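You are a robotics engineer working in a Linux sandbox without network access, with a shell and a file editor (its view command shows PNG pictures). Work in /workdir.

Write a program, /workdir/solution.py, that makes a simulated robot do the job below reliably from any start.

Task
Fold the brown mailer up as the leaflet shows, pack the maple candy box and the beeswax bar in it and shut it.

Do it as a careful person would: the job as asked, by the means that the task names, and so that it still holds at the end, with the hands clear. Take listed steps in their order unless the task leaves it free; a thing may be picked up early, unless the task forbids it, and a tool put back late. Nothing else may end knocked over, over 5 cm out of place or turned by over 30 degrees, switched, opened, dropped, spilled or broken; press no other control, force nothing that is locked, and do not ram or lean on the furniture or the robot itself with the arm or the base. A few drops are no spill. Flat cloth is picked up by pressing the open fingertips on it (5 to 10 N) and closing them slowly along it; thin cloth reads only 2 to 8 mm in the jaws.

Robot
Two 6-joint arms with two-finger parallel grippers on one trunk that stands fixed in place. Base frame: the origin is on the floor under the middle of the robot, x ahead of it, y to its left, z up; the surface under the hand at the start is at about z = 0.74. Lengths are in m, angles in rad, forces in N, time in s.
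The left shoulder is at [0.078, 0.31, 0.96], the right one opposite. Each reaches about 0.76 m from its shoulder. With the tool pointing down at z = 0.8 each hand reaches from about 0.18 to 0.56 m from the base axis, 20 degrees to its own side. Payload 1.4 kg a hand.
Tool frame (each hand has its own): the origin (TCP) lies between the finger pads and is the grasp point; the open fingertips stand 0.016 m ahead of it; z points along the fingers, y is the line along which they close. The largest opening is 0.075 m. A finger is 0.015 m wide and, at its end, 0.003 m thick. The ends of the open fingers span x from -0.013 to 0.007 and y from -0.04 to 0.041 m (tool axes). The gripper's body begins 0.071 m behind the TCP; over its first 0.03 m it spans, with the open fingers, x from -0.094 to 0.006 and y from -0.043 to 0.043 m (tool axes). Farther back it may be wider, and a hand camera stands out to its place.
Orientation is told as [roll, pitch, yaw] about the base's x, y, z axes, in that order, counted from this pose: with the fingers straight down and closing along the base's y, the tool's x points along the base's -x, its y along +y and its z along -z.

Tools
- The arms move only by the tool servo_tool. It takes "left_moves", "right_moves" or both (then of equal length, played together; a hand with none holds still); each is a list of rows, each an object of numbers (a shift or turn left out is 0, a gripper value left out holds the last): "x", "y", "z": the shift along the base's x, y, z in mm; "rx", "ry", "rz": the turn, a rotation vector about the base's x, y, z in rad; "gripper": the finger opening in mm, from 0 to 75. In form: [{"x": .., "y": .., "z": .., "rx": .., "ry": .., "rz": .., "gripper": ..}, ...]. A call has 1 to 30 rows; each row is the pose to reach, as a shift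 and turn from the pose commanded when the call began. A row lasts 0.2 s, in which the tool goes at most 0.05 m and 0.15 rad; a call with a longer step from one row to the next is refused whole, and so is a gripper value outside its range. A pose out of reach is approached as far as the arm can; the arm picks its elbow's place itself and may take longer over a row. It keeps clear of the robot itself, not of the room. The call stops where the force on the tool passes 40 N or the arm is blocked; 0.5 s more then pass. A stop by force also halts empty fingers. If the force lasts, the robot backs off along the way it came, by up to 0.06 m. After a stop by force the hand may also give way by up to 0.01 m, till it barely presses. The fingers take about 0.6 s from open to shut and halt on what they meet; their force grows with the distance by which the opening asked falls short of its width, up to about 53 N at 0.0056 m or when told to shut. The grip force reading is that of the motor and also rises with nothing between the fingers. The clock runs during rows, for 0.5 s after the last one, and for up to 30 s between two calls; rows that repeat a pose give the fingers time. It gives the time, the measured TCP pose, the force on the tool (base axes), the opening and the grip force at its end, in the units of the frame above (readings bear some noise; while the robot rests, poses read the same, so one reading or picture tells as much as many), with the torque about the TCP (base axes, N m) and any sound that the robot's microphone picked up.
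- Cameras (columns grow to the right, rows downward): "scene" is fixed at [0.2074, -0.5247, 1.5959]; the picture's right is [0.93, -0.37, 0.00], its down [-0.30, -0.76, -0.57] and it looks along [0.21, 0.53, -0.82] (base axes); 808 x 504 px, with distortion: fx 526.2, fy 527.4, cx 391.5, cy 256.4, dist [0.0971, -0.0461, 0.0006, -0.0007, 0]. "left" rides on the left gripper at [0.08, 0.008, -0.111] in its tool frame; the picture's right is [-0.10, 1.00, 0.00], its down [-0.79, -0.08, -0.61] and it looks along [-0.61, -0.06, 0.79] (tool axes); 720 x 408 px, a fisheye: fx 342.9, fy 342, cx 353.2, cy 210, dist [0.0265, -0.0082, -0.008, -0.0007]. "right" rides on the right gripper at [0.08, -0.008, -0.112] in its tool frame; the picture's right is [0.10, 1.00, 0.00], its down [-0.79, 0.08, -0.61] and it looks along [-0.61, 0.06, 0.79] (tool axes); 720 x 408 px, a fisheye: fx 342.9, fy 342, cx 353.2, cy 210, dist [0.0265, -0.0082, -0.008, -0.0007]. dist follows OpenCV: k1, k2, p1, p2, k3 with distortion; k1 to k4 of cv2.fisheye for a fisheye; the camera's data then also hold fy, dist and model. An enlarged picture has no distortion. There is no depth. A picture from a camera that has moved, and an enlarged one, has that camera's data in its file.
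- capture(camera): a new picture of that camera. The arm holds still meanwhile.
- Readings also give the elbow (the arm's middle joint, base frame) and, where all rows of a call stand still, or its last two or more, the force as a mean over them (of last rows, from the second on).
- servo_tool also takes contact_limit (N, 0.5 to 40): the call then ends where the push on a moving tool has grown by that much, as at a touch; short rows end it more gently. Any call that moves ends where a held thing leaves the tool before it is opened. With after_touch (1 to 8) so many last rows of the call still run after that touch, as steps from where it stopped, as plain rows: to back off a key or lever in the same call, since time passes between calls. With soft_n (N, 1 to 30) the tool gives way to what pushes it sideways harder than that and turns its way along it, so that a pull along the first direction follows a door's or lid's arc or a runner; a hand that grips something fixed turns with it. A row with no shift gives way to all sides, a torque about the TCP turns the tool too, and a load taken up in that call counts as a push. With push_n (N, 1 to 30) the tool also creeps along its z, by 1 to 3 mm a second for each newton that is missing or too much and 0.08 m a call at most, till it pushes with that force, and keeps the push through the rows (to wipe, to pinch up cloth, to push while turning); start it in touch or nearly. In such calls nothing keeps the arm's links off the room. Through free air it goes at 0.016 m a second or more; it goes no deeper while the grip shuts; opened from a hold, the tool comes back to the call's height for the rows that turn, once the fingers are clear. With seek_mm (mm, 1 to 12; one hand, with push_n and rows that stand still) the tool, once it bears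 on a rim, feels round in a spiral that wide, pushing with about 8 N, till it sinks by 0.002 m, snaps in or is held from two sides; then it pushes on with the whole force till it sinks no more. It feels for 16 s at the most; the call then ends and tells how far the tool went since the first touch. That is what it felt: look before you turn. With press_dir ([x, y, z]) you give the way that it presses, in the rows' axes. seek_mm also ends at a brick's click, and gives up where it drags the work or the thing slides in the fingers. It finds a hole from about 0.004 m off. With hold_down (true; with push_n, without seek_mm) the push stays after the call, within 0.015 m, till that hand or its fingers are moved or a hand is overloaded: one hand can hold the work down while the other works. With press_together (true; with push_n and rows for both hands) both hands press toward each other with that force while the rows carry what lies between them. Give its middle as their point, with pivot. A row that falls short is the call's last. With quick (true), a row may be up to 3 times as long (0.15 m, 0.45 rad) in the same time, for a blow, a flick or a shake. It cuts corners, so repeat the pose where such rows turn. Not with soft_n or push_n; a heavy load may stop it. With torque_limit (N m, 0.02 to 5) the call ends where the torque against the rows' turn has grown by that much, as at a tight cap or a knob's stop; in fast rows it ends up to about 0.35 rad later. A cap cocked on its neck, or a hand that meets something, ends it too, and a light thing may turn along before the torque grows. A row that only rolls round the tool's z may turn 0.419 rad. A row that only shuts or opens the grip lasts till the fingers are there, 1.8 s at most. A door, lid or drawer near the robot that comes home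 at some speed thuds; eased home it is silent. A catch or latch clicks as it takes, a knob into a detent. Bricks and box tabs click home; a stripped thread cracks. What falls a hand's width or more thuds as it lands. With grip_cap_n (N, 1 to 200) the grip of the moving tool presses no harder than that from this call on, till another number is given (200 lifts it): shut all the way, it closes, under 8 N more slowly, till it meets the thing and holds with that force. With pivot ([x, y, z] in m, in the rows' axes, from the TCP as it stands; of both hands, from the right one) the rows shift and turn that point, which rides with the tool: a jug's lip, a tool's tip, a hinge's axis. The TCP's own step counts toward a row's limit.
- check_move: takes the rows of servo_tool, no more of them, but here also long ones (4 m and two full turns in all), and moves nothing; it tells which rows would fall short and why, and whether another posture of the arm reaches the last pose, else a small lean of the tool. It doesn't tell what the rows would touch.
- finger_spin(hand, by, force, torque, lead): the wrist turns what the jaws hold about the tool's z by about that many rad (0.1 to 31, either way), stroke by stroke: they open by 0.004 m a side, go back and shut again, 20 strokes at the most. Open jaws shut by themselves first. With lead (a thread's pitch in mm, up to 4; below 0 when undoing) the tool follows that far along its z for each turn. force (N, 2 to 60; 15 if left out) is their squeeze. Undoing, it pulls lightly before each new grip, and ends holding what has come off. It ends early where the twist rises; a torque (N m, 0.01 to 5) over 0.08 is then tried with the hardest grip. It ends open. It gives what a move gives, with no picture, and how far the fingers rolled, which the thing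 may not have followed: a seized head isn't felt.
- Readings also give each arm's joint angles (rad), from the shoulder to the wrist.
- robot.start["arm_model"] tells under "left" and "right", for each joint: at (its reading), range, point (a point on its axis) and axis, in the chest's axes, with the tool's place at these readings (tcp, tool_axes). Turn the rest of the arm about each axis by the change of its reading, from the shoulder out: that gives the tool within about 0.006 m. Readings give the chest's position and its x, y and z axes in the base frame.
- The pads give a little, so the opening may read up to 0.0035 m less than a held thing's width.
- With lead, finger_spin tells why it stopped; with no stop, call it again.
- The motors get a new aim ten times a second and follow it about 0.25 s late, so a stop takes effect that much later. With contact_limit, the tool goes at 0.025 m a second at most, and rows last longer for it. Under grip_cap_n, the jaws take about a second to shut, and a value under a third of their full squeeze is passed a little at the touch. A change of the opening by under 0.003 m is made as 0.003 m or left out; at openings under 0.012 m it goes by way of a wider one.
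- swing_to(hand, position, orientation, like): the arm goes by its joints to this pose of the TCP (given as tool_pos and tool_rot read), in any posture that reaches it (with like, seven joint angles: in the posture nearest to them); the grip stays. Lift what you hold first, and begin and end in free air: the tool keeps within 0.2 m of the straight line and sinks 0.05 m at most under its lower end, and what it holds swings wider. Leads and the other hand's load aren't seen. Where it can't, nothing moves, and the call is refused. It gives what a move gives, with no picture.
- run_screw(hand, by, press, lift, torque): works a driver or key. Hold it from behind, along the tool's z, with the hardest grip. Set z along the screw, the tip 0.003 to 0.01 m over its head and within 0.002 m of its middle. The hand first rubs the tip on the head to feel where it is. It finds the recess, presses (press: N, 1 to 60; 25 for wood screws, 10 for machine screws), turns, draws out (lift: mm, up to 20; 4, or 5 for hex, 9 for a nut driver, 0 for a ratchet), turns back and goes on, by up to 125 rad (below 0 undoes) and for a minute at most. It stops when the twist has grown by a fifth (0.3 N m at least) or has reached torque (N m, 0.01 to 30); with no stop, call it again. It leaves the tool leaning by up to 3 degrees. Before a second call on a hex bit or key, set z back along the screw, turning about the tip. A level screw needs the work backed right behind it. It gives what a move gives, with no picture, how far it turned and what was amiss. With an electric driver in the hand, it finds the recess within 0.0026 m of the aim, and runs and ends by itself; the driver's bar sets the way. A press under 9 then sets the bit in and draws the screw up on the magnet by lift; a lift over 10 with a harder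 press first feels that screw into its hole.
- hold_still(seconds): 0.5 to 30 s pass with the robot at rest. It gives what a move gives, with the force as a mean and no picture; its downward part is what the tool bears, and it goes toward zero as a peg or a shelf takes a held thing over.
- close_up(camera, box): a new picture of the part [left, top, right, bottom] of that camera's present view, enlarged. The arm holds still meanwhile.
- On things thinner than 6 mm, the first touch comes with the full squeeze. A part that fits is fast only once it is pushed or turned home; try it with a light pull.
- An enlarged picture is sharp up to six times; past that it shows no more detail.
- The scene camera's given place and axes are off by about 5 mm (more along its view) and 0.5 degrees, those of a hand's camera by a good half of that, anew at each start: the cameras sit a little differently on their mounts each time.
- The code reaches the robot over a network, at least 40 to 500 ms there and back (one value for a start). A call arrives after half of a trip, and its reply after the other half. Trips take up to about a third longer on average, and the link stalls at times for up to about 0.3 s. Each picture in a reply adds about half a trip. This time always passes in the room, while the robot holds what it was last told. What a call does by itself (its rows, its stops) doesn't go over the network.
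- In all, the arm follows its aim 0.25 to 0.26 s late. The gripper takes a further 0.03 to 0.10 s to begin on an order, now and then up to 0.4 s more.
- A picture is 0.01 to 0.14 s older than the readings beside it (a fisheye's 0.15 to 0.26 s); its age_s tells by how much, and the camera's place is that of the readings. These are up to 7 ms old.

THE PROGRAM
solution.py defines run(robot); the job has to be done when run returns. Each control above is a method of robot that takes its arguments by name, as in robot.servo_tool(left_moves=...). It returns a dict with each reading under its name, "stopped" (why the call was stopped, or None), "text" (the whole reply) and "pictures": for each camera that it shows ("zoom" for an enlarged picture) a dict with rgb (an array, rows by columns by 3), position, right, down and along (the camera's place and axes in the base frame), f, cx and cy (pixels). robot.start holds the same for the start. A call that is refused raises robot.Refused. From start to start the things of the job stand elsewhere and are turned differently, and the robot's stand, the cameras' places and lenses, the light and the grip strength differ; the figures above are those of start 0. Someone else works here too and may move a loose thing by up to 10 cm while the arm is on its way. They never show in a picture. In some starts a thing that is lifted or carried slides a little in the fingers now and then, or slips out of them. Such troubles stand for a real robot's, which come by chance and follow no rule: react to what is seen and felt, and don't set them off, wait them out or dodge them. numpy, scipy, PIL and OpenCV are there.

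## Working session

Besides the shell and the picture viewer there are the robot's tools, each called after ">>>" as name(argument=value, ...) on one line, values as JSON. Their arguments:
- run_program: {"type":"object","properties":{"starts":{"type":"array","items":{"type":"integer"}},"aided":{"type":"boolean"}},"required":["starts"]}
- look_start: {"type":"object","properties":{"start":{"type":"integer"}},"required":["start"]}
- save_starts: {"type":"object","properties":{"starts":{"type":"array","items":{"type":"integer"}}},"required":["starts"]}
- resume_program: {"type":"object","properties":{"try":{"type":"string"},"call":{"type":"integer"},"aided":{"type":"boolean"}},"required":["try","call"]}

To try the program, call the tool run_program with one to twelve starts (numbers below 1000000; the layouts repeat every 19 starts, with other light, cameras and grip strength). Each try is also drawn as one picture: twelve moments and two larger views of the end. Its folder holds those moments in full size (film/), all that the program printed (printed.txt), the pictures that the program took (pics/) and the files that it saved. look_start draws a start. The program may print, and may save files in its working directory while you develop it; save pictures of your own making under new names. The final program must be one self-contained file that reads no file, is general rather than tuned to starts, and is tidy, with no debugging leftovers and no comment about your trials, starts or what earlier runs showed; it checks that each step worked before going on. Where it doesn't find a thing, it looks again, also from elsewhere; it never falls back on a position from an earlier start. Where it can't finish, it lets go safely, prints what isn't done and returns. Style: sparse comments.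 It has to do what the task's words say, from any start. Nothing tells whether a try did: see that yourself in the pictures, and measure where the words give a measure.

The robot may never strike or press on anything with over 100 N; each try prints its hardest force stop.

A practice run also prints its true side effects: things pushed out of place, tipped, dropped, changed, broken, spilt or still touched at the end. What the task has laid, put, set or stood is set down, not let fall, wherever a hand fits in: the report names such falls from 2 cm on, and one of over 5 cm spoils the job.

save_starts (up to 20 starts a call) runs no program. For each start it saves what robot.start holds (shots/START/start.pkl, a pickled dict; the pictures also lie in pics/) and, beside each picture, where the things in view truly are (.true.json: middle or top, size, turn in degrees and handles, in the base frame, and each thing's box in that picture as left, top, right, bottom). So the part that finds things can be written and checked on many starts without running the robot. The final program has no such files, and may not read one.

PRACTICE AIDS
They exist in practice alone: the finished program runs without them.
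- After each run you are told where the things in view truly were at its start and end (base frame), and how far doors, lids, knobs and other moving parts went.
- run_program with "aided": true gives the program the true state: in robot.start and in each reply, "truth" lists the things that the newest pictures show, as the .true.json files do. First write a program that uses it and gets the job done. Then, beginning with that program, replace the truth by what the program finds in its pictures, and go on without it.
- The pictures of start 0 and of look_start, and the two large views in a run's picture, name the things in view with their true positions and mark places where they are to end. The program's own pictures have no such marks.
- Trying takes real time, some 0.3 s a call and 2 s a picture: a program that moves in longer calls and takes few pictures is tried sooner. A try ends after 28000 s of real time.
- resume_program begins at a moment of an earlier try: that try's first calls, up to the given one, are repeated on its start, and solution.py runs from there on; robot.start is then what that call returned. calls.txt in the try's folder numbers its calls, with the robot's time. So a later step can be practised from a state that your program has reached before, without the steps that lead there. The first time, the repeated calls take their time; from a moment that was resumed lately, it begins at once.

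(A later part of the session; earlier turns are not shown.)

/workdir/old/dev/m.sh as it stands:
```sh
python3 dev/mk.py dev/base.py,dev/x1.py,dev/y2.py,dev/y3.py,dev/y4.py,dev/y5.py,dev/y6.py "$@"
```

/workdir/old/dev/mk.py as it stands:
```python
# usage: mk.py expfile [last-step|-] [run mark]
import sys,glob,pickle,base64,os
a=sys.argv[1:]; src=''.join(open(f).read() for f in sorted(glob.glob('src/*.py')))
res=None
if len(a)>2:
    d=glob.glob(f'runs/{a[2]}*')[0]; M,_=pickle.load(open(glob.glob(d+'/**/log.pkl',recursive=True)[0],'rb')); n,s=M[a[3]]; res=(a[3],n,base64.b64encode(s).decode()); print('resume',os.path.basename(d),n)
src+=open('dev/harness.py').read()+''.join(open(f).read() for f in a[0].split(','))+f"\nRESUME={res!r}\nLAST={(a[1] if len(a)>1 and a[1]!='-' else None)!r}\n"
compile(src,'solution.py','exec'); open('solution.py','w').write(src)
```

```bash
cd /workdir && cat src/e_job.py
```

```text
# ---------------------------------------------------------------- the job

class Job(Workplace):
    """The steps. Card springs back to about 0.6 of the angle that it was held at, so most folds go far past square."""

    def on_wing(self, arm, angles, gap=0, depth=30, out=90, near=-20, pace=15):
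        """The fingers on both faces of the lid's wing, with the hinges at these angles."""
        return self.at(arm, 178, 77 + depth, 1.4, out=out, near=near, gap=gap, pace=pace,
                       m=self.m.changed(angles), panel=('wing', arm.side))

    def take_wing(self, arm, angle):
        """Pinches the wing and turns it to the angle."""
        wing = 'wing', arm.side
        out = 90 - angle + self.m[wing]
        self.travel({arm: self.on_wing(arm, {}, 60, 80, out)})
        self.go(arm, self.on_wing(arm, {}, 60, 30, out), self.on_wing(arm, {wing: angle}), rest=3)
        say(self, 'take wing', arm)  #D
        check(arm.has_card(), 'the fingers missed the wing')

    def lift_wing(self, attempt):
        """Lifts the edge of the right wing off the table, so that it serves as a handle."""
        arm, push = self.right, 7 + 1.5 * (attempt % 3)

        def aim(v, z, force=(0, 0, 0), pace=4):
            return self.at(arm, 181, v, z, out=10, gap=60, finger=1, force=force, pace=pace)

        def arc(angle, inward, up=0.5):
            return aim(77 + 54 * cos(angle), 54 * sin(angle), pace=8, force=(
                0, -inward * cos(0.75 * angle) - up * sin(angle), up * cos(angle) - inward * sin(0.75 * angle)))

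        self.travel({arm: aim(145, 25)})
        self.press(self.left, 178, 30, 22, yaw=20)
        self.go(arm, aim(141, 0, (0, 0, -1)), aim(126, 0, (0, 0, -1)), aim(131, 0, (0, -push, -1)))
        say(self, 'touch', arm, 1)  #D
        self.go(arm, *[arc(angle, push) for angle in range(8, 66, 8)], rest=5)
        say(self, 'lift', arm, 1)  #D
        self.go(arm, arc(32, push, 0), arc(32, 0, 0), aim(146, 45, pace=15))
        self.lift(self.left)
        self.look({('wing', RIGHT): 25})

    def fold_back(self, attempt):
        """Folds the back wall by the right wing."""
        arm, holder, wing = self.right, self.left, ('wing', RIGHT)

        def lean(back):
            return np.interp(back, [0, 30, 70, 100, 130], [52, 45, 15, -8, -15])

        def aim(back, gap=0, lid=None, depth=30, down=0, effort=1, rest=0, pace=12):
            lid = lid or np.interp(back, [0, 70, 100], [0, 70, 90])
            m = self.m.changed({'back': back, 'lid': lid - back, wing: lean(back)})
            bend = back - lid
            push = effort * (0.080 * min(back / 2, back - rest) + 0.072 * np.clip(bend - 0.4 * rest, 0, max(17, bend / 2)))
            if back < 90:
                force = -push * sin(back), 0, push * cos(back)
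            else:
                down = min(down, push / max(-cos(back), 1e-3))
                force = -(push + down * cos(back)) / sin(back), 0, -down
            return self.at(arm, *m.point(wing, 178, 77 + depth, 1.4, RIGHT), out=90 - lean(back), near=-20, roll=lid,
                           gap=gap, force=force, pace=pace, m=m)

        if self.m['back'] < 20:
            self.bring(np.clip(self.far - 305, 280, 325), 10, -17)
            retry(lambda: self.m[wing] > 14, self.lift_wing, 5, self.recover)
            under = [self.at(arm, 178, v, z, out=out, near=-20, gap=50, finger=1, pace=10)
                     for v, z, out in ((150, 25, 30), (140, 7, 35), (110, 12, 38))]
            self.travel({arm: under[0]})
            self.press(holder, -25, 25, 25, yaw=25, gap=56)
            self.go(arm, *under, aim(0, 14), aim(0), rest=3)
            say(self, 'pinch', arm)  #D
            check(arm.has_card(), 'the fingers missed the wing')
        else:
            self.stand_by(arm)
            self.press(holder, -25, 25, 25, yaw=25, gap=56)
            self.take_wing(arm, lean(self.m['back'] + self.m['lid']))
        self.go(arm, *[aim(back) for back in range(10, 121, 10) if back > self.m['back']], aim(120, down=10))
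        say(self, 'down', arm)  #D
        self.m = self.m.changed({'back': 78, 'lid': -26, wing: -2})
        self.go(holder, holder.aim.shifted(), self.at(holder, -30, 200, 60, out=40, spin=90, yaw=10))
        self.go(arm, aim(130, down=12, pace=8), aim(140, down=14, pace=8), aim(148, down=14, pace=8), rest=2)
        for down in (17, 20, 23, 26):
            if self.where(arm)[2] > 96:
                self.go(arm, aim(152, down=down, effort=down / 14), rest=2)
        self.go(arm, aim(150, down=14))
        self.wait(8)
        say(self, 'held', arm)  #D
        self.go(arm, *[aim(back, down=6, rest=85) for back in (140, 130, 120)], aim(110, lid=80, effort=0),
                aim(95, lid=65, effort=0))
        self.go(arm, aim(95, 40, lid=65, effort=0), aim(95, 40, lid=65, depth=85, effort=0))
        self.look()

    def tip_forward(self, attempt):
        """Starts the front crease: holds the front wall flat and tips the rest up over it."""
        arm, holder, wing = self.right, self.left, ('wing', RIGHT)
        self.bring(385, 0, 0)

        def aim(tilt):
            angles = {'back': self.m['back'] + 5 + min(tilt / 2, 10), 'lid': self.m['lid'] - 0.4 * tilt, wing: 35}
            return self.on_wing(arm, angles).turned(self.m.world([-54, 0, 1.4]), turn(-self.m.R[:, 1] * np.radians(tilt)))

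        self.stand_by(arm)
        self.press(holder, -78, 30, 15 + 4 * attempt, out=48, gap=20, yaw=22)
        self.take_wing(arm, 35)
        self.go(arm, *map(aim, range(10, 56, 5)), rest=15)
        say(self, 'up', arm)  #D
        self.go(arm, *map(aim, (45, 35, 25)))
        self.go(holder, holder.aim.shifted(), holder.aim.shifted(self.m.R @ [0, 50, 60]))
        self.go(arm, *map(aim, (15, 5, 0)), self.on_wing(arm, {}, 60, 30, 55), self.on_wing(arm, {}, 60, 90, 55))
        self.look({'front': 26, wing: 9, 'x': self.m['x'] + 15})

    def fold_front(self, attempt):
        arm, holder = self.right, self.left
        retry(lambda: self.m['front'] > 16, self.tip_forward, 3, self.recover)

        def aim(angle, radius=50, push=None, rest=self.m['front']):
            push = 0.1 * np.clip(angle - rest, 0, angle / 2) if push is None else push
            return self.at(arm, -54 - radius * cos(angle) - 4 * sin(angle), 45, 1.4 + radius * sin(angle) - 2 * cos(angle),
                           out=35, spin=90, roll=np.interp(angle, [30, 90, 140], [3, 15, 0]), pace=8,
                           force=Ry(angle) @ [0.15 * push, 0, push], m=self.m.changed({'front': angle}))

        first = self.m['front'] - 16
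        self.stand_by(arm)
        self.press(holder, 20, 60, 26, out=35, gap=10, yaw=10)
        self.travel({arm: aim(first + 12, 75, 0)})
        self.go(arm, aim(first, 66, 0))
        say(self, 'low', arm)  #D
        self.go(arm, *[aim(angle) for angle in range(20, 131, 10) if angle > first],
                aim(140, push=9), aim(146, push=16 + 3 * attempt))
        self.wait(9)
        say(self, 'held', arm)  #D
        self.go(arm, *[aim(angle, rest=88) for angle in range(140, 60, -10)], aim(70, 95, 0))
        self.lift(holder)
        self.look({'front': 85})

    def fold_ear(self, arm, wall, top):
        """Pushes an ear round with a fingertip."""
        ear, way = (wall + ' ear', arm.side), 1 if wall == 'back' else -1

        def aim(angle, radius=38, rest=self.m[ear], pace=9):
            push = 0.87 * np.clip(angle - rest, 0, max(13, angle / 2)) / radius
            if wall == 'back':
                point = 81, 85 + radius, 1.4 - np.interp(angle, [0, 90, 145], [8, 5, 7])
                lean = {'out': 56, 'yaw': np.interp(angle, [0, 40, 145], [-10, 5, 36])}
            else:
                point = -70, 85 + radius, -3.6
                lean = {'out': 45, 'spin': np.interp(angle, [50, 120], [108, 65])}
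            return self.at(arm, *self.m.changed({ear: angle}).point(ear, *point, arm.side), pace=pace,
                           m=self.m.changed({ear: max(angle, rest)}),  #D
                           force=(-way * push * cos(angle), -push * sin(angle), 0), **lean)

        start = self.m[ear]
        self.travel({arm: aim(start - 14, 68)})
        self.go(arm, aim(start - 18, pace=15), *map(aim, np.arange(top, start, -10)[::-1]))
        self.wait(6)
        say(self, 'held ' + wall, arm)  #D
        self.go(arm, *[aim(angle, rest=92) for angle in np.arange(top - 10, 60, -10)], aim(60, 62, rest=92))
        self.m = self.m.changed({ear: 92})

    def fold_ears(self, arm, attempt):
        self.bring(382, 0, 0)
        self.press(self.other(arm), 0, 150, 24, out=35)
        for wall in ('back', 'front'):
            if not self.ear_in(wall, arm.side):
                self.fold_ear(arm, wall, 158 + 8 * attempt)
        self.lift(self.other(arm))
        self.look()

    def ear_in(self, wall, side):
        return self.m[wall + ' ear', side] > 83

    def stand_lid(self, attempt):
        """Brings the back wall and the lid upright, and bends the right wing out of the side wall's way."""
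        arm, holder, wing = self.right, self.left, ('wing', RIGHT)

        def aim(m, gap=0, depth=30):
            return self.on_wing(arm, {'back': m['back'], 'lid': m['lid'], wing: lean(m)}, gap, depth)

        def lean(m):
            return np.interp(m['back'] + m['lid'], [45, 92, 106], [30, -6, -26])

        self.press(holder, -8, 147, 24, out=45, gap=60)
        self.take_wing(arm, lean(self.m))
        self.go(arm, *[aim(self.m.toward({'back': 92, 'lid': 15 + 10 * attempt}, t)) for t in np.linspace(0.1, 1, 8)])
        self.wait(4)
        say(self, 'forward', arm)  #D
        upright = {'back': 89, 'lid': 1}
        self.go(arm, aim(upright), aim(upright, 50), aim(upright, 50, 80))
        self.lift(holder)
        self.look({'back': 86, 'lid': 1, wing: -5})

    def roll_side(self, arm, attempt):
        """Stands a side wall up, rolls it over the ears and presses its tabs home."""
        holder, side = self.other(arm), arm.side
        outer, top, inner = (('outer', side), ('top', side), ('inner', side))

        def scoop(v, z, yaw=20, pace=12):
            return self.at(arm, -8, v, z, out=52, yaw=yaw, pace=pace)

        def curl(wall, fold, gap=None, out=None, grip=None, depth=38, near=44, push=0, force=(0, 0, 0), pace=10):
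            """The inboard finger on the inner wall; with grip, the outboard one that far up the outer wall."""
            share = np.interp(fold, [0, 24, 102, 155], [0, 12, 80, 80])
            m = self.m.changed({outer: wall, top: share, inner: fold - share})
            u = np.interp(near, [10, 44], [-8, 30])
            point = m.point(inner, u, 158.2 + depth, 0, side)
            if grip:
                across = m.point(outer, u, 88.3 + grip, 0, side) - point
                gap, out = norm(across), np.degrees(np.arctan2(-across[2], across[1]))
            return self.at(arm, *point, out=out, near=near, gap=gap, finger=-1, m=m, pace=pace,
                           force=force + Rx(wall + fold) @ [0, 0, push])

        def squeeze(z, gap, out, pace=30):
            return self.at(arm, 30, 90, z, near=44, out=out, gap=gap, finger=1, pace=pace,
                           force=(0, -1, -1.5 if gap > 25 else 0))

        def palm(z, down=0, gap=0, pace=5):
            return self.at(arm, 30, 85, z, near=44, gap=gap, force=(0, 0, -down), pace=pace, back=85)

        self.bring(384, 0, 0)
        self.travel({arm: scoop(240, 40)})
        for each in self.arms:
            self.settle(each)
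        self.take_front(holder)
        tipped = self.on_front(holder, 88, force=1.5).turned(self.m.world([0, -88 * side, 0]),
                                                             turn(self.m.R[:, 0] * np.radians(7) * side))
        self.go(holder, self.on_front(holder, 88), tipped, rest=2)
        self.go(arm, scoop(240, 25), scoop(235, 11, pace=6), scoop(198, 11, 15))
        self.move({arm: [curl(15, 10, 0, 55, near=10)], holder: [self.on_front(holder, 86)]})
        self.go(holder, self.on_front(holder, 86, force=18), rest=2)
        say(self, 'set', holder)  #D
        self.go(arm, *[curl(wall, 11, gap, 50, near=near, push=1.2, force=(0.6, 0, 0))
                       for wall, gap, near in ((30, 10, 18), (45, 40, 26), (60, 72, 34), (75, 72, 42), (90, 72, 44))])
        say(self, 'up', arm, -1)  #D
        self.go(arm, *[curl(90, fold, 72, 45, push=2.8) for fold in (25, 40, 55, 70)],
                curl(90, 85, 72, 40, push=2.8, force=(0, -0.5, 0)),
                curl(90, 102, 68, 35, depth=42, push=2.8, force=(0, -1, 0)))
        say(self, '102', arm, -1)  #D
        self.go(arm, curl(90, 118, grip=24, depth=46, force=(0, -1, -2.5), pace=6),
                curl(90, 135, grip=20, depth=50, force=(0, -1, -2), pace=6), squeeze(14, 40, 4, pace=5),
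                squeeze(14, 34, 0), squeeze(14, 28, 0), squeeze(15, 22, 0), squeeze(16, 16, 3), squeeze(16, 10, 6),
                squeeze(16, 10, 6).shifted(gap=0), rest=4)
        say(self, 'squeezed', arm, -1)  #D
        if arm.gap < 13:
            self.go(arm, palm(14), grip_cap_n=6, rest=1)
            self.go(arm, palm(12, 10), palm(12, 20), palm(12, 27), rest=2)
            say(self, 'palm', arm)  #D
        self.go(arm, palm(14), palm(14, gap=30), palm(85, gap=30, pace=15), grip_cap_n=200)
        self.leave_front(holder)
        self.look({outer: 90, top: 90, inner: 90, 'front': 89, 'back': 89, ('front ear', side): 90, ('back ear', side): 90})

    def rolled(self, side):
        return self.m['outer', side] > 82 and self.m['top', side] + self.m['inner', side] > 160

    def on_item(self, arm, place, z, gap=75, near=25, out=0, pace=30):
        return self.at(arm, -6, 0, z, near=near, out=out, gap=gap, pace=pace, m=place)

    def search(self, item):
        """Looks the table over till it sees the item whole."""
        for posture in SEARCH:
            self.travel({arm: self.at(arm, *posture, gap=75, m=ROOM) for arm in self.arms}, rest=2)
            error, place = min((find_item(item, self.view(arm)) for arm in self.arms), key=lambda found: found[0])
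            if error < 3.5:
                item.place = place
                return
        raise Trouble(f'the {item.name} is not to be seen')

    def grips(self, item, nears):
        """The ways to grip the item, best first."""
        def merit(grip):
            arm, place, near, out = grip
            aim = self.on_item(arm, place, 4, near=near, out=out)
            room = min(arm.room(aim), arm.room(aim.shifted(UP * 45)), room_between(arm.balls(aim)[16:], self.m.balls()) + 10)
            return min(room, 30) - abs(out) / 2 - abs(near - 15) / 20 + arm.side * place.origin[1] / 100

        grip = max(((arm, Place(*item.place.origin[:2], item.place.yaw + flip), near, out) for arm in self.arms
                    for flip in (0, 180) for near in nears for out in (0, -5, 5, -10, 10)), key=merit)
        check(merit(grip) > 3, f'the {item.name} is out of reach')
        return grip

    def pick(self, item, nears):
        """Takes the item up, once a look from just above shows it where it is expected."""
        for _ in range(6):
            if not item.place:
                self.search(item)
            arm, place, near, out = self.grips(item, nears)
            self.travel({arm: self.on_item(arm, place, 45, near=near, out=out)}, rest=2)
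            error, item.place = find_item(item, self.view(arm))
            dev_item(self, item, error, near, out)  #D
            if error > 3:
                item.place = None
                continue
            skew = (item.place.yaw - place.yaw + 90) % 180 - 90
            if norm(item.place.origin - place.origin) > 15 or abs(skew) > 10:
                continue
            place = Place(*item.place.origin[:2], place.yaw + skew)
            aim = self.on_item(arm, place, 5 + abs(out) / 3, near=near, out=out, pace=10)
            self.go(arm, aim.shifted(UP * 25, pace=12), aim, rest=1)
            self.go(arm, aim.shifted(gap=0), grip_cap_n=10, rest=5)
            say(self, 'grip', arm)  #D
            if abs(arm.gap - item.size[1]) < 5:
                self.go(arm, aim.shifted(UP * 18, gap=0, pace=9), carrying=True)
                return arm, near
            self.go(arm, aim, aim.shifted(UP * 45))
        raise Trouble(f'the {item.name} could not be gripped')

    def park(self, item, attempt):
        """Sets the item down where it is out of the way and easy to take again."""
        arm, near = self.pick(item, (0, 15, 30))
        blocked = ~self.bare | (norm(GRID - self.m.origin) < 225)
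        room = cv2.distanceTransform(np.uint8(~blocked), cv2.DIST_L2, 5) * CELL
        cost = norm(GRID[..., :2] - [460, 410 * arm.side]) + 5 * np.maximum(70 - room, 0)
        place = Place(*GRID.reshape(-1, 3)[cost.argmin(), :2], 0)
        self.travel({arm: self.on_item(arm, place, 24, 0, near)}, load=item)
        self.go(arm, self.on_item(arm, place, 4, 0, near, pace=5), carrying=True, rest=1)
        check(abs(arm.gap - item.size[1]) < 5, f'the {item.name} slipped')
        self.go(arm, self.on_item(arm, place, 4, 75, near), self.on_item(arm, place, 45, 75, near, pace=15))
        self.go(arm, arm.aim, grip_cap_n=200)
        item.place = place

    def parked(self, item):
        return item.place and abs(item.place.origin[1]) > 350 and item.place.yaw == 0

    def pack(self, item, attempt):
        """Lays the item in the box, leaning the hand inward so that the fingers clear the wall."""
        for each in self.arms:
            self.stand_by(each)
        arm, near = self.pick(item, (25,))
        width = item.size[1]
        v = 49 - 0.35 * width

        def aim(v, z, gap=0, pace=20):
            return self.at(arm, -4, v, z, near=near, out=-7, gap=gap, pace=pace)

        self.travel({arm: aim(200, 88)}, load=item)
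        self.go(arm, aim(v - 9, 88), carrying=True, rest=2)
        self.view(arm)  #D
        self.go(arm, aim(v - 2, 25, pace=12), aim(v, 9, pace=5), carrying=True, rest=1)
        say(self, 'down', arm)  #D
        self.go(arm, aim(v, 9, width + 7), rest=2)
        self.go(arm, aim(v - 10, 88, width + 7, pace=15), rest=2)
        self.view(arm)  #D
        self.go(arm, aim(170, 110, width + 7), grip_cap_n=200)
        item.place = Place(*self.m.world([0, v * arm.side, 0])[:2], self.m.yaw)
        self.look()

    def packed(self, item):
        return item.place and (np.abs(self.m.local(item.place.origin)[:2]) < [25, 62]).all()

    def bend_wings(self, attempt):
        """Turns both wings inward as far as the hands can follow."""
        def aim(arm, angle=None, gap=0, off=0):
            wing = 'wing', arm.side
            return self.at(arm, 180 + off * sin(50), 110 + off * cos(50), 1.4, out=90, near=-50, gap=gap, pace=20,
                           m=self.m.changed({wing: angle or self.m[wing]}), panel=wing)

        self.bring(382, 0, 0)
        self.travel({arm: aim(arm, gap=50, off=55) for arm in self.arms})
        self.move({arm: [aim(arm, gap=50), aim(arm)] for arm in self.arms}, rest=3)
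        say(self, 'pinch', self.left)  #D
        check(all(arm.has_card() for arm in self.arms), 'the fingers missed a wing')
        self.move({arm: [aim(arm, angle) for angle in range(15, 86, 10)] for arm in self.arms})
        self.wait(7)
        self.move({arm: [aim(arm, 70), aim(arm, 55), aim(arm, 52, 30), aim(arm, 52, 30, 65)] for arm in self.arms})
        self.look({('wing', LEFT): 48, ('wing', RIGHT): 48})

    def hold_wall(self, arm):
        """Holds the box down by the top of a side wall."""
        aim = self.at(arm, -28, 82, 70, out=55, spin=90, gap=20, pace=4)
        self.travel({arm: self.at(arm, -28, 100, 95, out=55, spin=90, gap=20)})
        self.go(arm, aim.shifted(UP * 8, pace=10), aim, aim.shifted(force=-15 * UP))
        say(self, 'hold', arm)  #D

    def crease_wing(self, arm, attempt):
        """Squeezes a wing nearly flat on the lid, so that it springs back to square."""
        def aim(v, gap, behind, push=0, pace=10):
            return self.at(arm, 178, v, -behind, out=90, near=-22, gap=gap, finger=1, force=(0, -push, 0),
                           panel='lid', pace=pace)

        self.hold_wall(self.other(arm))
        self.travel({arm: aim(140, 34, 7)})
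        self.go(arm, aim(102, 34, 7), aim(78, 42, 5, 2), aim(55, 42, 2, 3), aim(40, 36, 0, 2), aim(34, 32, 0, 1.5),
                aim(34, 25 - 5 * attempt, 0, 1), rest=3)
        self.wait(7)
        say(self, 'held', arm)  #D
        self.go(arm, aim(36, 44, 4), aim(70, 68, 4, pace=20), aim(130, 68, 4, pace=25))
        self.lift(self.other(arm), 15)
        self.look({('wing', arm.side): 90})

    def fold_tuck(self, attempt):
        """Folds the tuck flap, leaning the lid back so that the hand can follow."""
        arm, holder = self.right, self.left

        def aim(tuck, lid=None, gap=0, off=0, push=0):
            m = self.m.changed({'tuck': tuck, 'lid': lid or min(self.m['lid'], 72 - tuck)})
            return self.at(arm, 252 + off * sin(50), 15 + off * cos(50), 1.4, out=90, near=-50, gap=gap, m=m,
                           panel='tuck').shifted(force=self.m.R[:, 0] * push, pace=20)

        start = self.m['tuck']
        self.hold_wall(holder)
        self.travel({arm: aim(start, gap=50, off=60)})
        self.go(arm, aim(start, gap=50), aim(start), rest=3)
        say(self, 'pinch', arm)  #D
        check(arm.has_card(), 'the fingers missed the tuck flap')
        self.go(arm, *[aim(tuck, push=2) for tuck in range(15, 106, 10) if tuck > start])
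        self.wait(7)
        say(self, 'held', arm)  #D
        self.go(arm, *[aim(tuck, 72 - tuck) for tuck in range(100, 49, -10)], rest=8)
        self.go(arm, aim(60, 10), aim(60, 10, 30), aim(60, 10, 30, 60))
        self.lift(holder, 15)
        self.look({'tuck': 57, 'lid': 4})

    def shut_lid(self, attempt):
        """Bears the lid down with a finger on it and one on the tuck flap, which it steers in behind the front wall."""
        arm = self.right

        def pads(lid, tuck):
            m = self.m.changed({'back': 90, 'lid': lid, 'tuck': tuck})
            return m.point('tuck', 270, 0, 0, arm.side), m.point('lid', 172, 0, 0, arm.side)

        def astride(lid, tuck, down, backward=0):
            front, rear = pads(lid, tuck)
            roll, gap = min(15, np.degrees(np.arctan2(front[2] - rear[2], rear[0] - front[0]))), min(72, norm(front - rear))
            return self.at(arm, *front + Ry(roll) @ [gap / 2, 0, 0], out=45, spin=90, roll=-roll, gap=gap,
                           m=self.m.changed({'back': 90, 'lid': lid, 'tuck': tuck}),  #D
                           force=(backward, 0, -down), pace=8)

        def on_lid(lid, down, roll=0, gap=75):
            return self.at(arm, *pads(lid, 0)[1] - Ry(roll) @ [gap / 2, 0, 0], out=45, spin=90, roll=-roll, gap=gap,
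                           m=self.m.changed({'back': 90, 'lid': lid, 'tuck': 95}),  #D
                           force=(0, 0, -down), pace=6)

        self.bring(380, 0, 0)
        self.stand_by(self.left)
        first = astride(self.m['lid'], self.m['tuck'], 0)
        self.travel({arm: first.shifted(UP * 28)})
        self.go(arm, first, astride(18, 72, 1.5), astride(30, 92, 1.5, 0.5), astride(36, 108, 2, 0.9),
                astride(40, 122, 2, 1), astride(42, 128, 2, 1), rest=1)
        say(self, '42 128', arm)  #D
        self.go(arm, astride(52, 124, 2.5, 0.6), astride(62, 121, 3.5), astride(69, 119, 4), rest=1)
        say(self, '69 119', arm)  #D
        self.go(arm, on_lid(72, 6, -18, 54), on_lid(77, 8, -4, 60), on_lid(80, 8), on_lid(90, 8), rest=3)
        self.wait(8)
        say(self, 'held', arm)  #D
        self.lift(arm, 60)
        self.look({'lid': 91, 'tuck': 89})

    def steps(self):
        """Each step's name, whether it is done, and what does it."""
        def step(name, done, action, *subject):
            return name, functools.partial(done, *subject), functools.partial(action, *subject)

        def ears_in(arm):
            return self.ear_in('back', arm.side) and self.ear_in('front', arm.side)

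        return [
            step('find the mailer', lambda: self.far, lambda attempt: (self.calibrate(), self.survey())),
            *[step(f'set the {item.name} aside', self.parked, self.park, item) for item in self.items],
            step('fold the back wall up', lambda: self.m['back'] > 68, self.fold_back),
            step('fold the front wall up', lambda: self.m['front'] > 76, self.fold_front),
            *[step(f'fold the {arm.name} ears in', ears_in, self.fold_ears, arm) for arm in self.arms[::-1]],
            step('stand the lid up', lambda: self.m['back'] > 82 and self.m['lid'] > -12, self.stand_lid),
            *[step(f'roll the {arm.name} wall', lambda arm: self.rolled(arm.side), self.roll_side, arm) for arm in self.arms],
            *[step(f'pack the {item.name}', self.packed, self.pack, item) for item in self.items],
            step('bend the wings', lambda: min(self.m['wing', LEFT], self.m['wing', RIGHT]) > 35, self.bend_wings),
            *[step(f'fold the {arm.name} wing', lambda arm: self.m['wing', arm.side] > 85, self.crease_wing, arm)
              for arm in self.arms],
            step('fold the tuck flap', lambda: self.m['tuck'] > 45, self.fold_tuck),
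            step('shut the lid', lambda: self.m['lid'] > 87, self.shut_lid)]

    def recover(self):
        self.let_go()
        if self.far:
            self.look()


def run(robot):
    job = Job(robot)
    steps = job.steps()
    try:
        while steps:
            retry(*steps[0][1:], 3, job.recover)
            del steps[0]
    except (Trouble, robot.Refused) as trouble:
        job.let_go()
        print(f'Gave up: {trouble}. Not done:', ', '.join(step[0] for step in steps))
```

```bash
cd /workdir && cat dev/harness.py dev/m.sh dev/dry.py dev/p.sh
```

```text
# ---- dev harness
import zlib, pickle, time, base64, traceback
np.set_printoptions(precision=1, suppress=True, linewidth=220)
TN={'front':'front wall','back':'back wall','lid':'lid','tuck':'tuck flap'}
for _s,_n in ((1,'left'),(-1,'right')):
    for _k,_t in (('front ear','front ear'),('back ear','back ear'),('outer','outer wall'),('top','wall top'),('inner','inner wall'),('wing','lid wing')): TN[_k,_s]=_n+' '+_t
def short(k): return k if isinstance(k,str) else 'RL'[k[1]>0]+''.join(w[0] for w in k[0].split())
class Proxy:
    def __init__(s,robot,n0=0):
        s.r=robot; s.start=robot.start; s.Refused=robot.Refused; s.n=n0; s.T={}; s.seen={}; s.log=[]; s.note(robot.start); s.time=robot.start['time']
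    def note(s,r):
        if 'truth' in r: s.seen={t['name']:t for t in r['truth']}; s.T.update(s.seen)
    def __getattr__(s,name):
        def f(**kw):
            r=getattr(s.r,name)(**kw); s.n+=1; s.note(r); s.time=r.get('time',s.time)
            if name in ('servo_tool','hold_still','swing_to'):
                extra=[l for l in r['text'].split('\n') if not l.startswith(('time','left_','right_','chest','left joints','right joints','stops so'))]
                extra=[l for l in extra if 'held thing left' not in l]
                if extra: print('   !!',s.n,extra)
            s.log.append((s.n,name,{k:v for k,v in r.items() if k!='pictures'}))
            return r
        return f
def true_mailer(job):
    T=job.robot.T; m=T['brown mailer']; S=job.robot.seen
    M=Mailer(dict(x=m['centre'][0]*1000,y=m['centre'][1]*1000,yaw=m['yaw']+90) | {k:T['brown mailer '+n]['now'] for k,n in TN.items() if 'brown mailer '+n in T})
    seen=[k for k,n in TN.items() if 'brown mailer '+n in S]; un=list({PANELS[k][0] for k in seen}-set(seen)-{'base'})+([] if 'brown mailer' in S else ['x','y','yaw'])
    if un and seen:
        def res(z):
            F=M.changed(dict(zip(un,z))).frames(); r=[(z-[M[k] for k in un])*.02]
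            for k in seen:
                R,t=F[k]; _,h,o,_=PANELS[k]; ax=R@[o[1],-o[0],0]; s=S['brown mailer '+TN[k]]
                r+=[np.cross(np.array(s['pivot'])*1000-R@h-t,ax),np.cross(s['axis'],ax)*60]
            return np.concatenate(r)
        M=M.changed(dict(zip(un,least_squares(res,[M[k]+.01 for k in un],diff_step=None,method='lm').x)))
        for k in un:
            if k in TN and 'brown mailer '+TN[k] in T: T['brown mailer '+TN[k]]['now']=M[k]
    return M
def say(job,tag,arm=None,finger=0):
    T=job.robot.T; m=T.get('brown mailer'); s=f'{job.robot.n:3d} {job.robot.time:5.0f}s {tag:10s}'
    if arm:
        S=np.array([1,arm.side,1]); s+=f' {arm.name[0]} {job.m.local(arm.p+arm.R[:,1]*arm.side*finger*arm.gap/2)*S} e{(arm.p-arm.aim.p)@job.m.R*S} F{arm.force@job.m.R*S} g{arm.gap:.0f}'
    if m:
        t=true_mailer(job); s+=f" | {t['x']:.0f},{t['y']:.0f},{m['centre'][2]*1000-741:.0f},{t['yaw']:.0f}d,t{m['tilt']} "+' '.join(f"{short(k)}={t[k]:.0f}"+('' if 'brown mailer '+n in job.robot.seen else '?') for k,n in TN.items() if abs(t[k]-LASTSAID.get(k,0))>1.4 or ('MARK' in tag and abs(t[k])>1.5)); LASTSAID.update({k:t[k] for k in TN if abs(t[k]-LASTSAID.get(k,0))>1.4})
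    print(s)
MARKS={}; LASTSAID={}; LOOKS=[]; DRY=False
def gauge(j):
    if j.robot.T:
        t=true_mailer(j); j.gauge=(t['x'],t['y'],j.m['x']-t['x'],j.m['y']-t['y'],j.m['yaw']-t['yaw']); print('gauge',np.array(j.gauge))
def gauged(j,p):
    x0,y0,dx,dy,da=j.gauge; return Rz(da)@(p-[x0,y0,0])+[x0+dx,y0+dy,0]
def true_now(j):
    t=true_mailer(j); p=gauged(j,t.origin); return t.changed(dict(x=p[0],y=p[1],yaw=t['yaw']+j.gauge[4]))
def keep(v): return dict(lens={k:x for k,x in v.lens.items() if k!='rgb'},sum=int(v.lens['rgb'].sum()),p=v.p.copy(),R=v.R.copy(),arms=v.arms)
def dev_look(j,views,expected):
    t=true_now(j); LOOKS.append(dict(step=j.step,views=[keep(v) for v in views],prior=j.m.values,truth=t.values,expected=dict(expected),n=j.robot.n))
    return t
def dev_item(j,item,error,near,out):
    t=j.robot.T.get(item.name); s=f'   item {item.name[:5]} err {error:.1f} near {near} out {out} at {item.place.origin[:2]}'
    if t: s+=f" off {(item.place.origin-gauged(j,np.array(t['centre'])*1000))[:2]} {(item.place.yaw-t['yaw']+90)%180-90:.0f}"
    print(s)
def dev_move(j,paths):
    for arm,aims in paths.items():
        o=j.other(arm); oa=paths.get(o,[o.aim])
        r=min((arm.room(a),i) for i,a in enumerate(aims)); b=min((room_between(arm.balls(a),o.balls(oa[min(i,len(oa)-1)])),i) for i,a in enumerate(aims))
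        if r[0]<15 or b[0]<10: print(f'   tight {arm.name} room {r[0]:.0f}@{r[1]} arms {b[0]:.0f}@{b[1]}',inverse(arm.side,aims[r[1]].p,aims[r[1]].R)[0].round(2).tolist())
def plain(o):
    if isinstance(o,(Aim,Place,Arm,Item)): return ('@'+type(o).__name__,plain(o.__dict__))
    if isinstance(o,dict): return {k:plain(v) for k,v in o.items() if k not in ('rgb','robot','reply') and not (k in ('left','right') and isinstance(v,Arm))}
    if isinstance(o,list): return [plain(v) for v in o]
    return o
def unplain(o):
    if isinstance(o,tuple) and len(o)==2 and isinstance(o[0],str) and o[0][0]=='@':
        x=object.__new__(globals()[o[0][1:]]); x.__dict__.update(unplain(o[1])); return x
    if isinstance(o,dict): return {k:unplain(v) for k,v in o.items()}
    if isinstance(o,list): return [unplain(v) for v in o]
    return o
def mark(job,name):
    MARKS[name]=(job.robot.n,zlib.compress(pickle.dumps((plain(job.__dict__),job.robot.T)))); say(job,'= '+name)
TAGS='cal parkC parkB back front earsR earsL stand rollL rollR packC packB wings wingL wingR tuck shut'.split()
def restored(robot):
    d,T=pickle.loads(zlib.decompress(base64.b64decode(RESUME[2]))); job=object.__new__(Job); job.__dict__.update(unplain(d)); job.robot=robot; robot.T={**T,**robot.T}; job.left,job.right=job.arms
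    return job
def todo(job): return list(zip(TAGS,job.steps()))[TAGS.index(RESUME[0])+1 if RESUME else 0:TAGS.index(LAST)+1 if LAST else None]
def run(robot):
    t0=time.time(); job=restored(Proxy(robot,RESUME[1])) if RESUME else Job(Proxy(robot))
    try:
        for job.step,step in todo(job):
            retry(*step[1:],TRIES,job.recover); mark(job,job.step)
    except Exception as e:
        print('FAILED',job.step,e if isinstance(e,Trouble) else traceback.format_exc()[-700:]); say(job,'failed')
    pickle.dump((MARKS,job.robot.log),open('log.pkl','wb')); pickle.dump(LOOKS,open('looks.pkl','wb'))
    print('real',round(time.time()-t0)); print(' '*2500)
python3 dev/mk.py "$@"
# dry run of solution.py (dev build): kinematic room, arm-arm room and card room.  S=start when not resumed
import sys,os,json
exec(open('/workdir/solution.py').read())
_p=open('/workdir/dev/plan.py').read().replace("exec(open('/workdir/src/a_core.py').read())",''); _g=dict(globals()); exec(_p,_g)
ACC={}; IMS=[]; DRAW=sys.argv[1:]; LIM=float(os.environ.get('LIM',-2))
_at=Workplace.at
def at(self,*a,**k):
    x=_at(self,*a,**k); x.m=k.get('m') if isinstance(k.get('m'),Mailer) else None; return x
Workplace.at=at
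def move(self,paths,**kw):
    for i in range(max(map(len,paths.values()))):
        goals={a:p[min(i,len(p)-1)] for a,p in paths.items()}
        n=int(max(a.aim.steps_to(g,25,.2) for a,g in goals.items()))+1
        for t in np.arange(1,n+1)/n:
            cur={a:a.aim.toward(goals[a],t) if a in goals else a.aim for a in self.arms}
            for a,g in goals.items():
                c=cur[a]; q,mg=inverse(a.side,c.p,c.R); B=_g['dense'](a.side,q,c.gap,0,20); m=getattr(g,'m',None) or self.m; self.shown=m
                d={'room':a.room(c)-28,'sing':(min(q[4],np.pi-q[4])-.3)*100,'arms':room_between(a.balls(c),self.other(a).balls(cur[self.other(a)]))-22,'table':(B[:,2]-B[:,3]).min()-740}
                if t==1 or not getattr(g,'m',None): d|={short(k):v for k,v in _g['card_clear'](m,B[:-34]).items()}|{'body/'+short(k):v-5 for k,v in _g['card_clear'](m,a.balls(c)[40:]).items()}
                if 'pa' not in self.step: d|={'item':min(room_between(a.balls(c),it.balls()) for it in self.items)-10}
                for k,v in d.items():
                    k=a.name[0]+':'+k
                    if v<ACC.get(k,(1e9,))[0]: ACC[k]=(v,i)
        for a,g in goals.items(): a.aim=g; a.p,a.R,a.gap=g.p,g.R,max(g.gap,{'C':54,'B':40}.get(self.step[-1],2))
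Job.move=move; Job.settle=lambda s,a:None; Job.wait=lambda s,t:None; Job.view=lambda s,a:None
def dev_look(j,views,expected): return j.m
def find_item(item,view): return 1,item.place
dev_item=lambda *a:None
def say(j,tag,arm=None,finger=0):
    bad=[f'{k} {v:.0f}@{i}' for k,(v,i) in sorted(ACC.items(),key=lambda kv:kv[1]) if v<LIM]
    if bad: print(f'{j.step:6s}{tag:10s}',', '.join(bad[:5]),inverse(arm.side,arm.aim.p,arm.aim.R)[0].round(2).tolist() if arm and any('room' in b or 'sing' in b for b in bad) else '')
    ACC.clear()
    if j.step+':'+tag in DRAW: IMS.extend(_g['view'](getattr(j,'shown',j.m),[a.balls(a.aim) for a in j.arms],az,el,(400,330),.7) for az,el in ((180,10),(270,5),(180,89)))
class Stub:
    n=0; time=0; T={}
    def __getattr__(s,k): return lambda **kw:{}
if RESUME: job=restored(Stub()); steps=todo(job)
else:
    S=os.environ.get('S','4'); r=Stub(); r.start=pickle.load(open(f'shots/{S}/start.pkl','rb')); job=Job(r); T={}
    for cam in('scene','left','right'):
        d=json.load(open(f'shots/{S}/pics/000_{cam}.true.json')); T|={t['name']:t for t in (d if isinstance(d,list) else d.get('things',d))}
    t=T['brown mailer']; job.m=Mailer(dict(x=t['centre'][0]*1000,y=t['centre'][1]*1000,yaw=t['yaw']+90)); job.far=job.m['x']+325; job.bare=(GRID[...,0]>job.m['x']-170)&(abs(GRID[...,1])<510)
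    for it in job.items: t=T[it.name]; it.place=Place(t['centre'][0]*1000,t['centre'][1]*1000,t['yaw'])
    for a in job.arms: a.aim=job.at(a,*SEARCH[0],gap=75,m=ROOM)
    steps=todo(job)[1:]
job.reply={"text":""}
for job.step,step in steps:
    t0=time.time()
    try: step[2](0)
    except Trouble as e: print(job.step,'TROUBLE',e)
    say(job,'end')
if IMS: _g['sheet'](IMS)
#!/bin/bash
d=runs/$(ls runs | tail -${1:-1} | head -1); echo $d; date +%T; grep -v '^ *$' $d/printed.txt
```

```bash
cd /workdir && cat dev/mk.py; cat dev/plan.py | head -60; grep -n "def stand_lid" -A32 old/src/*.py | head -80
```

```text
# usage: mk.py [last-step|-] [run mark]
import sys,glob,pickle,base64,os
a=sys.argv[1:]; src=''.join(open(f).read() for f in sorted(glob.glob('src/*.py')))
res=None
if len(a)>1:
    d=glob.glob(f'runs/{a[1]}' if '_' in a[1] else f'runs/{a[1]}*')[0]; M,_=pickle.load(open(d+'/log.pkl','rb')); n,s=M[a[2]]; res=(a[2],n,base64.b64encode(s).decode()); print('resume',os.path.basename(d),n)
src+=open('dev/harness.py').read()+f"\nRESUME={res!r}\nLAST={(a[0] if a and a[0]!='-' else None)!r}\nTRIES={os.environ.get('TRIES',2)}\nTRUTH={os.environ.get('TRUTH',0)}\n"
compile(src,'solution.py','exec'); open('solution.py','w').write(src)
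import sys,pickle,glob
exec(open('/workdir/src/a_core.py').read())
np.set_printoptions(precision=1, suppress=True, linewidth=200)
DT={}
for n,(_,_,_,o) in PANELS.items():
    im=np.ones((1000,1000),np.uint8); cv2.fillPoly(im,[np.round(o[:,::-1]+500).astype(np.int32)],0); DT[n]=cv2.distanceTransform(im,cv2.DIST_L2,5)
def card_clear(m,B,skip=()):
    out={}
    for n,(R,t) in m.frames().items():
        if n in skip: continue
        L=(B[:,:3]-t)@R; d=map_coordinates(DT[n],[L[:,0]+500,L[:,1]+500],order=1,mode='nearest')
        out[n]=(np.hypot(d,L[:,2]-1.4)-B[:,3]).min()-1.4
    return out
def plate_clear(B):
    B=B[:-12]; return (np.hypot(np.maximum(B[:,0]-180,0),np.maximum(np.abs(B[:,2]-868)-25,0))-B[:,3]).min()
def arm_clear(A,B): return (norm(A[:,None,:3]-B[None,:,:3])-A[:,None,3]-B[None,:,3]).min()
def balls(side,m,p,R,gap=0,finger=0):
    R=m.R@R@DOWN; q,mg=inverse(side,m.world(p)-R[:,1]*finger*gap/2,R); return arm_balls(side,q,gap),mg,q
def rep(tag,side,m,p,R,gap=0,finger=0,other=None,skip=()):
    B,mg,q=balls(side,m,p,R,gap,finger); c=card_clear(m,B[B[:,3]>2.5],skip); c=sorted(c.items(),key=lambda kv:kv[1])[:3]
    print(f'{tag:12s} margin {mg:.2f} q',np.round(q,2).tolist(),f'plate {plate_clear(B):.0f} table {(B[B[:,3]>2.5,2]-B[B[:,3]>2.5,3]).min()-740:.0f} maxx {(B[:,0]+B[:,3]).max():.0f}',f'arm {arm_clear(B,other):.0f}' if other is not None else '',[(k,round(v)) for k,v in c])
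    return B
def view(m,Bs,az=200,el=35,size=(520,420),scale=.8):
    d=np.array([cos(el)*cos(az),cos(el)*sin(az),sin(el)]); r=np.cross(UP,d); r/=norm(r); u=np.cross(d,r); c=m.origin+[0,0,80]
    pr=lambda P:np.c_[(P-c)@r*scale+size[0]/2,-(P-c)@u*scale+size[1]/2]
    im=np.full((size[1],size[0],3),(200,170,140),np.uint8); items=[]
    P=np.array([[180,-420,893],[180,420,893],[180,420,843],[180,-420,843.]]); cv2.polylines(im,[pr(P).astype(np.int32)],True,(0,0,0),1)
    for n,(R,t) in m.frames().items():
        P=np.c_[PANELS[n][3],np.full(len(PANELS[n][3]),1.4)]@R.T+t; items.append((P.mean(0)@d-(1000 if P[:,2].max()<745 else 0),'p',P,.6+.4*abs(R[:,2]@[.3,.4,.86])))
    for k,B in enumerate(Bs):
        for b in B: items.append((b[:3]@d,'b',b,k))
    for _,kind,P,s in sorted(items,key=lambda i:i[0]):
        if kind=='p': cv2.fillPoly(im,[pr(P).astype(np.int32)],np.array([110,170,220])*s); cv2.polylines(im,[pr(P).astype(np.int32)],True,(0,40,80),1,cv2.LINE_AA)
        else:
            x=tuple(pr(P[None,:3])[0].astype(int).tolist()); cv2.circle(im,x,int(P[3]*scale+.5),[(90,90,90),(90,130,90)][s%2],-1); cv2.circle(im,x,int(P[3]*scale+.5),(0,0,0),1,cv2.LINE_AA)
    return im
def sheet(ims,n=3):
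    ims=ims+[ims[0]*0]*(-len(ims)%n); cv2.imwrite('/workdir/dev/a.png',np.vstack([np.hstack(ims[i:i+n]) for i in range(0,len(ims),n)]))
def pose(s,m,u,v,z,out=0,near=0,spin=0,yaw=0,gap=0,finger=0,roll=0):
    R=m.R@Ry(-roll)@Rz(yaw*s)@Rx(-out*s)@Ry(-near)@Rz(-spin*s)@DOWN
    q,mg=inverse(s,m.world([u,v*s,z])-R[:,1]*s*finger*gap/2,R); return arm_balls(s,q,gap),mg,q
def show(tag,s,m,*a,other=None,skip=(),**kw):
    B,mg,q=pose(s,m,*a,**kw); c=card_clear(m,B[B[:,3]>2.5],skip); c=sorted(c.items(),key=lambda kv:kv[1])[:3]
    print(f'{tag:10s} mg {mg:.2f} q4-6',np.round(q[3:],2).tolist(),f'plate {plate_clear(B):.0f} table {(B[B[:,3]>3.5,2]-B[B[:,3]>3.5,3]).min()-740:.0f} maxx {(B[:,0]+B[:,3]).max():.0f}',f'arm {arm_clear(B,other):.0f}' if other is not None else '',' '.join(f'{k if isinstance(k,str) else k[0]+"RL"[k[1]>0]}:{v:.0f}' for k,v in c))
    return B

from scipy.optimize import minimize
def parts(s,m,u,v,z,other=None,skip=(),small=3.5,**kw):
    B,mg,q=pose(s,m,u,v,z,**kw); big=B[B[:,3]>small]
    c=card_clear(m,big,skip); k=min(c,key=c.get)
    d={'mg':mg*100-10,'plate':(plate_clear(B)-20)/2,'table':(big[:,2]-big[:,3]).min()-740,(k if isinstance(k,str) else k[0]+'RL'[k[1]>0]):c[k]}
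    hb=B[B[:,3]>10.5]; d['body']=min(min(card_clear(m,hb,skip).values()),(hb[:,2]-hb[:,3]).min()-740)-8
    if other is not None: d['arm']=(arm_clear(B,other)-20)/2
    return d
def best(tag,s,m,u,v,z,x0=None,n=150,cap=15,box=((0,90),(-90,40),(-80,130)),**kw):
    rng=np.random.default_rng(0)
    def f(x):
        d=np.minimum(np.array(list(parts(s,m,u,v,z,out=x[0],yaw=x[1],spin=x[2],**kw).values())),cap+10)
        return 3*np.log(np.exp(-d/3).sum())+(0 if x0 is None else .001*((x-x0)**2).sum())
    X=[np.array(x0,float)] if x0 is not None else []
```

```bash
cd /workdir && dev/m.sh - && S=4 LIM=-2 python3 dev/dry.py
```

```text
back  pinch      r:Rw -5@2 
front moved      r:body/Rw -22@5, r:Rw -14@9, r:Rbe -6@5 
front up         r:room -19@9 [0.45, -0.45, 3.01, -0.71, 1.12, -0.27]
front hold       r:room -4@0 [-0.46, 0.67, 1.94, 0.14, 2.05, 0.84]
earsR moved      r:front -5@3 
earsR held back  r:body/Rw -5@16 
earsR held front r:Rfe -4@1 
earsL held front l:Lfe -4@1 
stand forward    r:room -74@7, r:Rw -3@7 [0.14, 0.76, 1.45, 1.31, 0.5, -2.06]
stand end        r:room -33@0 
rollL set        r:front -5@1, l:Li -4@0 
rollL up         l:Li -3@0 
rollL squeezed   l:Lbe -7@8, l:Lfe -3@8 
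rollL palm       l:body/Lfe -4@0, l:Lbe -3@0, l:Lfe -2@0 
rollL end        r:front -5@0, l:body/Lfe -4@0, l:Lbe -3@0, l:Lfe -2@0 
rollR set        l:front -5@0, r:Ri -4@0 
rollR up         r:Ri -3@0 
rollR squeezed   r:Rbe -7@8, r:Rfe -3@8 
rollR palm       r:body/Rfe -4@0, r:Rbe -3@0, r:Rfe -2@0 
rollR end        l:front -4@0, r:body/Rfe -4@0, r:Rbe -3@0, r:Rfe -2@0 
wingL held       l:body/Lw -7@4, l:Lw -6@1, l:body/tuck -4@5 
wingL end        l:body/Lw -6@0 
wingR held       r:body/Rw -7@4, r:Rw -6@1, r:body/tuck -4@5 
wingR end        r:body/Rw -6@0 
tuck  held       r:tuck -9@9, r:lid -8@9, r:body/Rw -3@9 
tuck  end        r:body/tuck -17@3, l:body/tuck -17@3, r:tuck -7@0, r:lid -6@0 
shut  42 128     l:body/tuck -17@0, r:body/tuck -17@0, r:body/lid -2@5 
shut  69 119     r:front -4@2 
shut  end        r:body/tuck -14@1, r:tuck -14@1 
```

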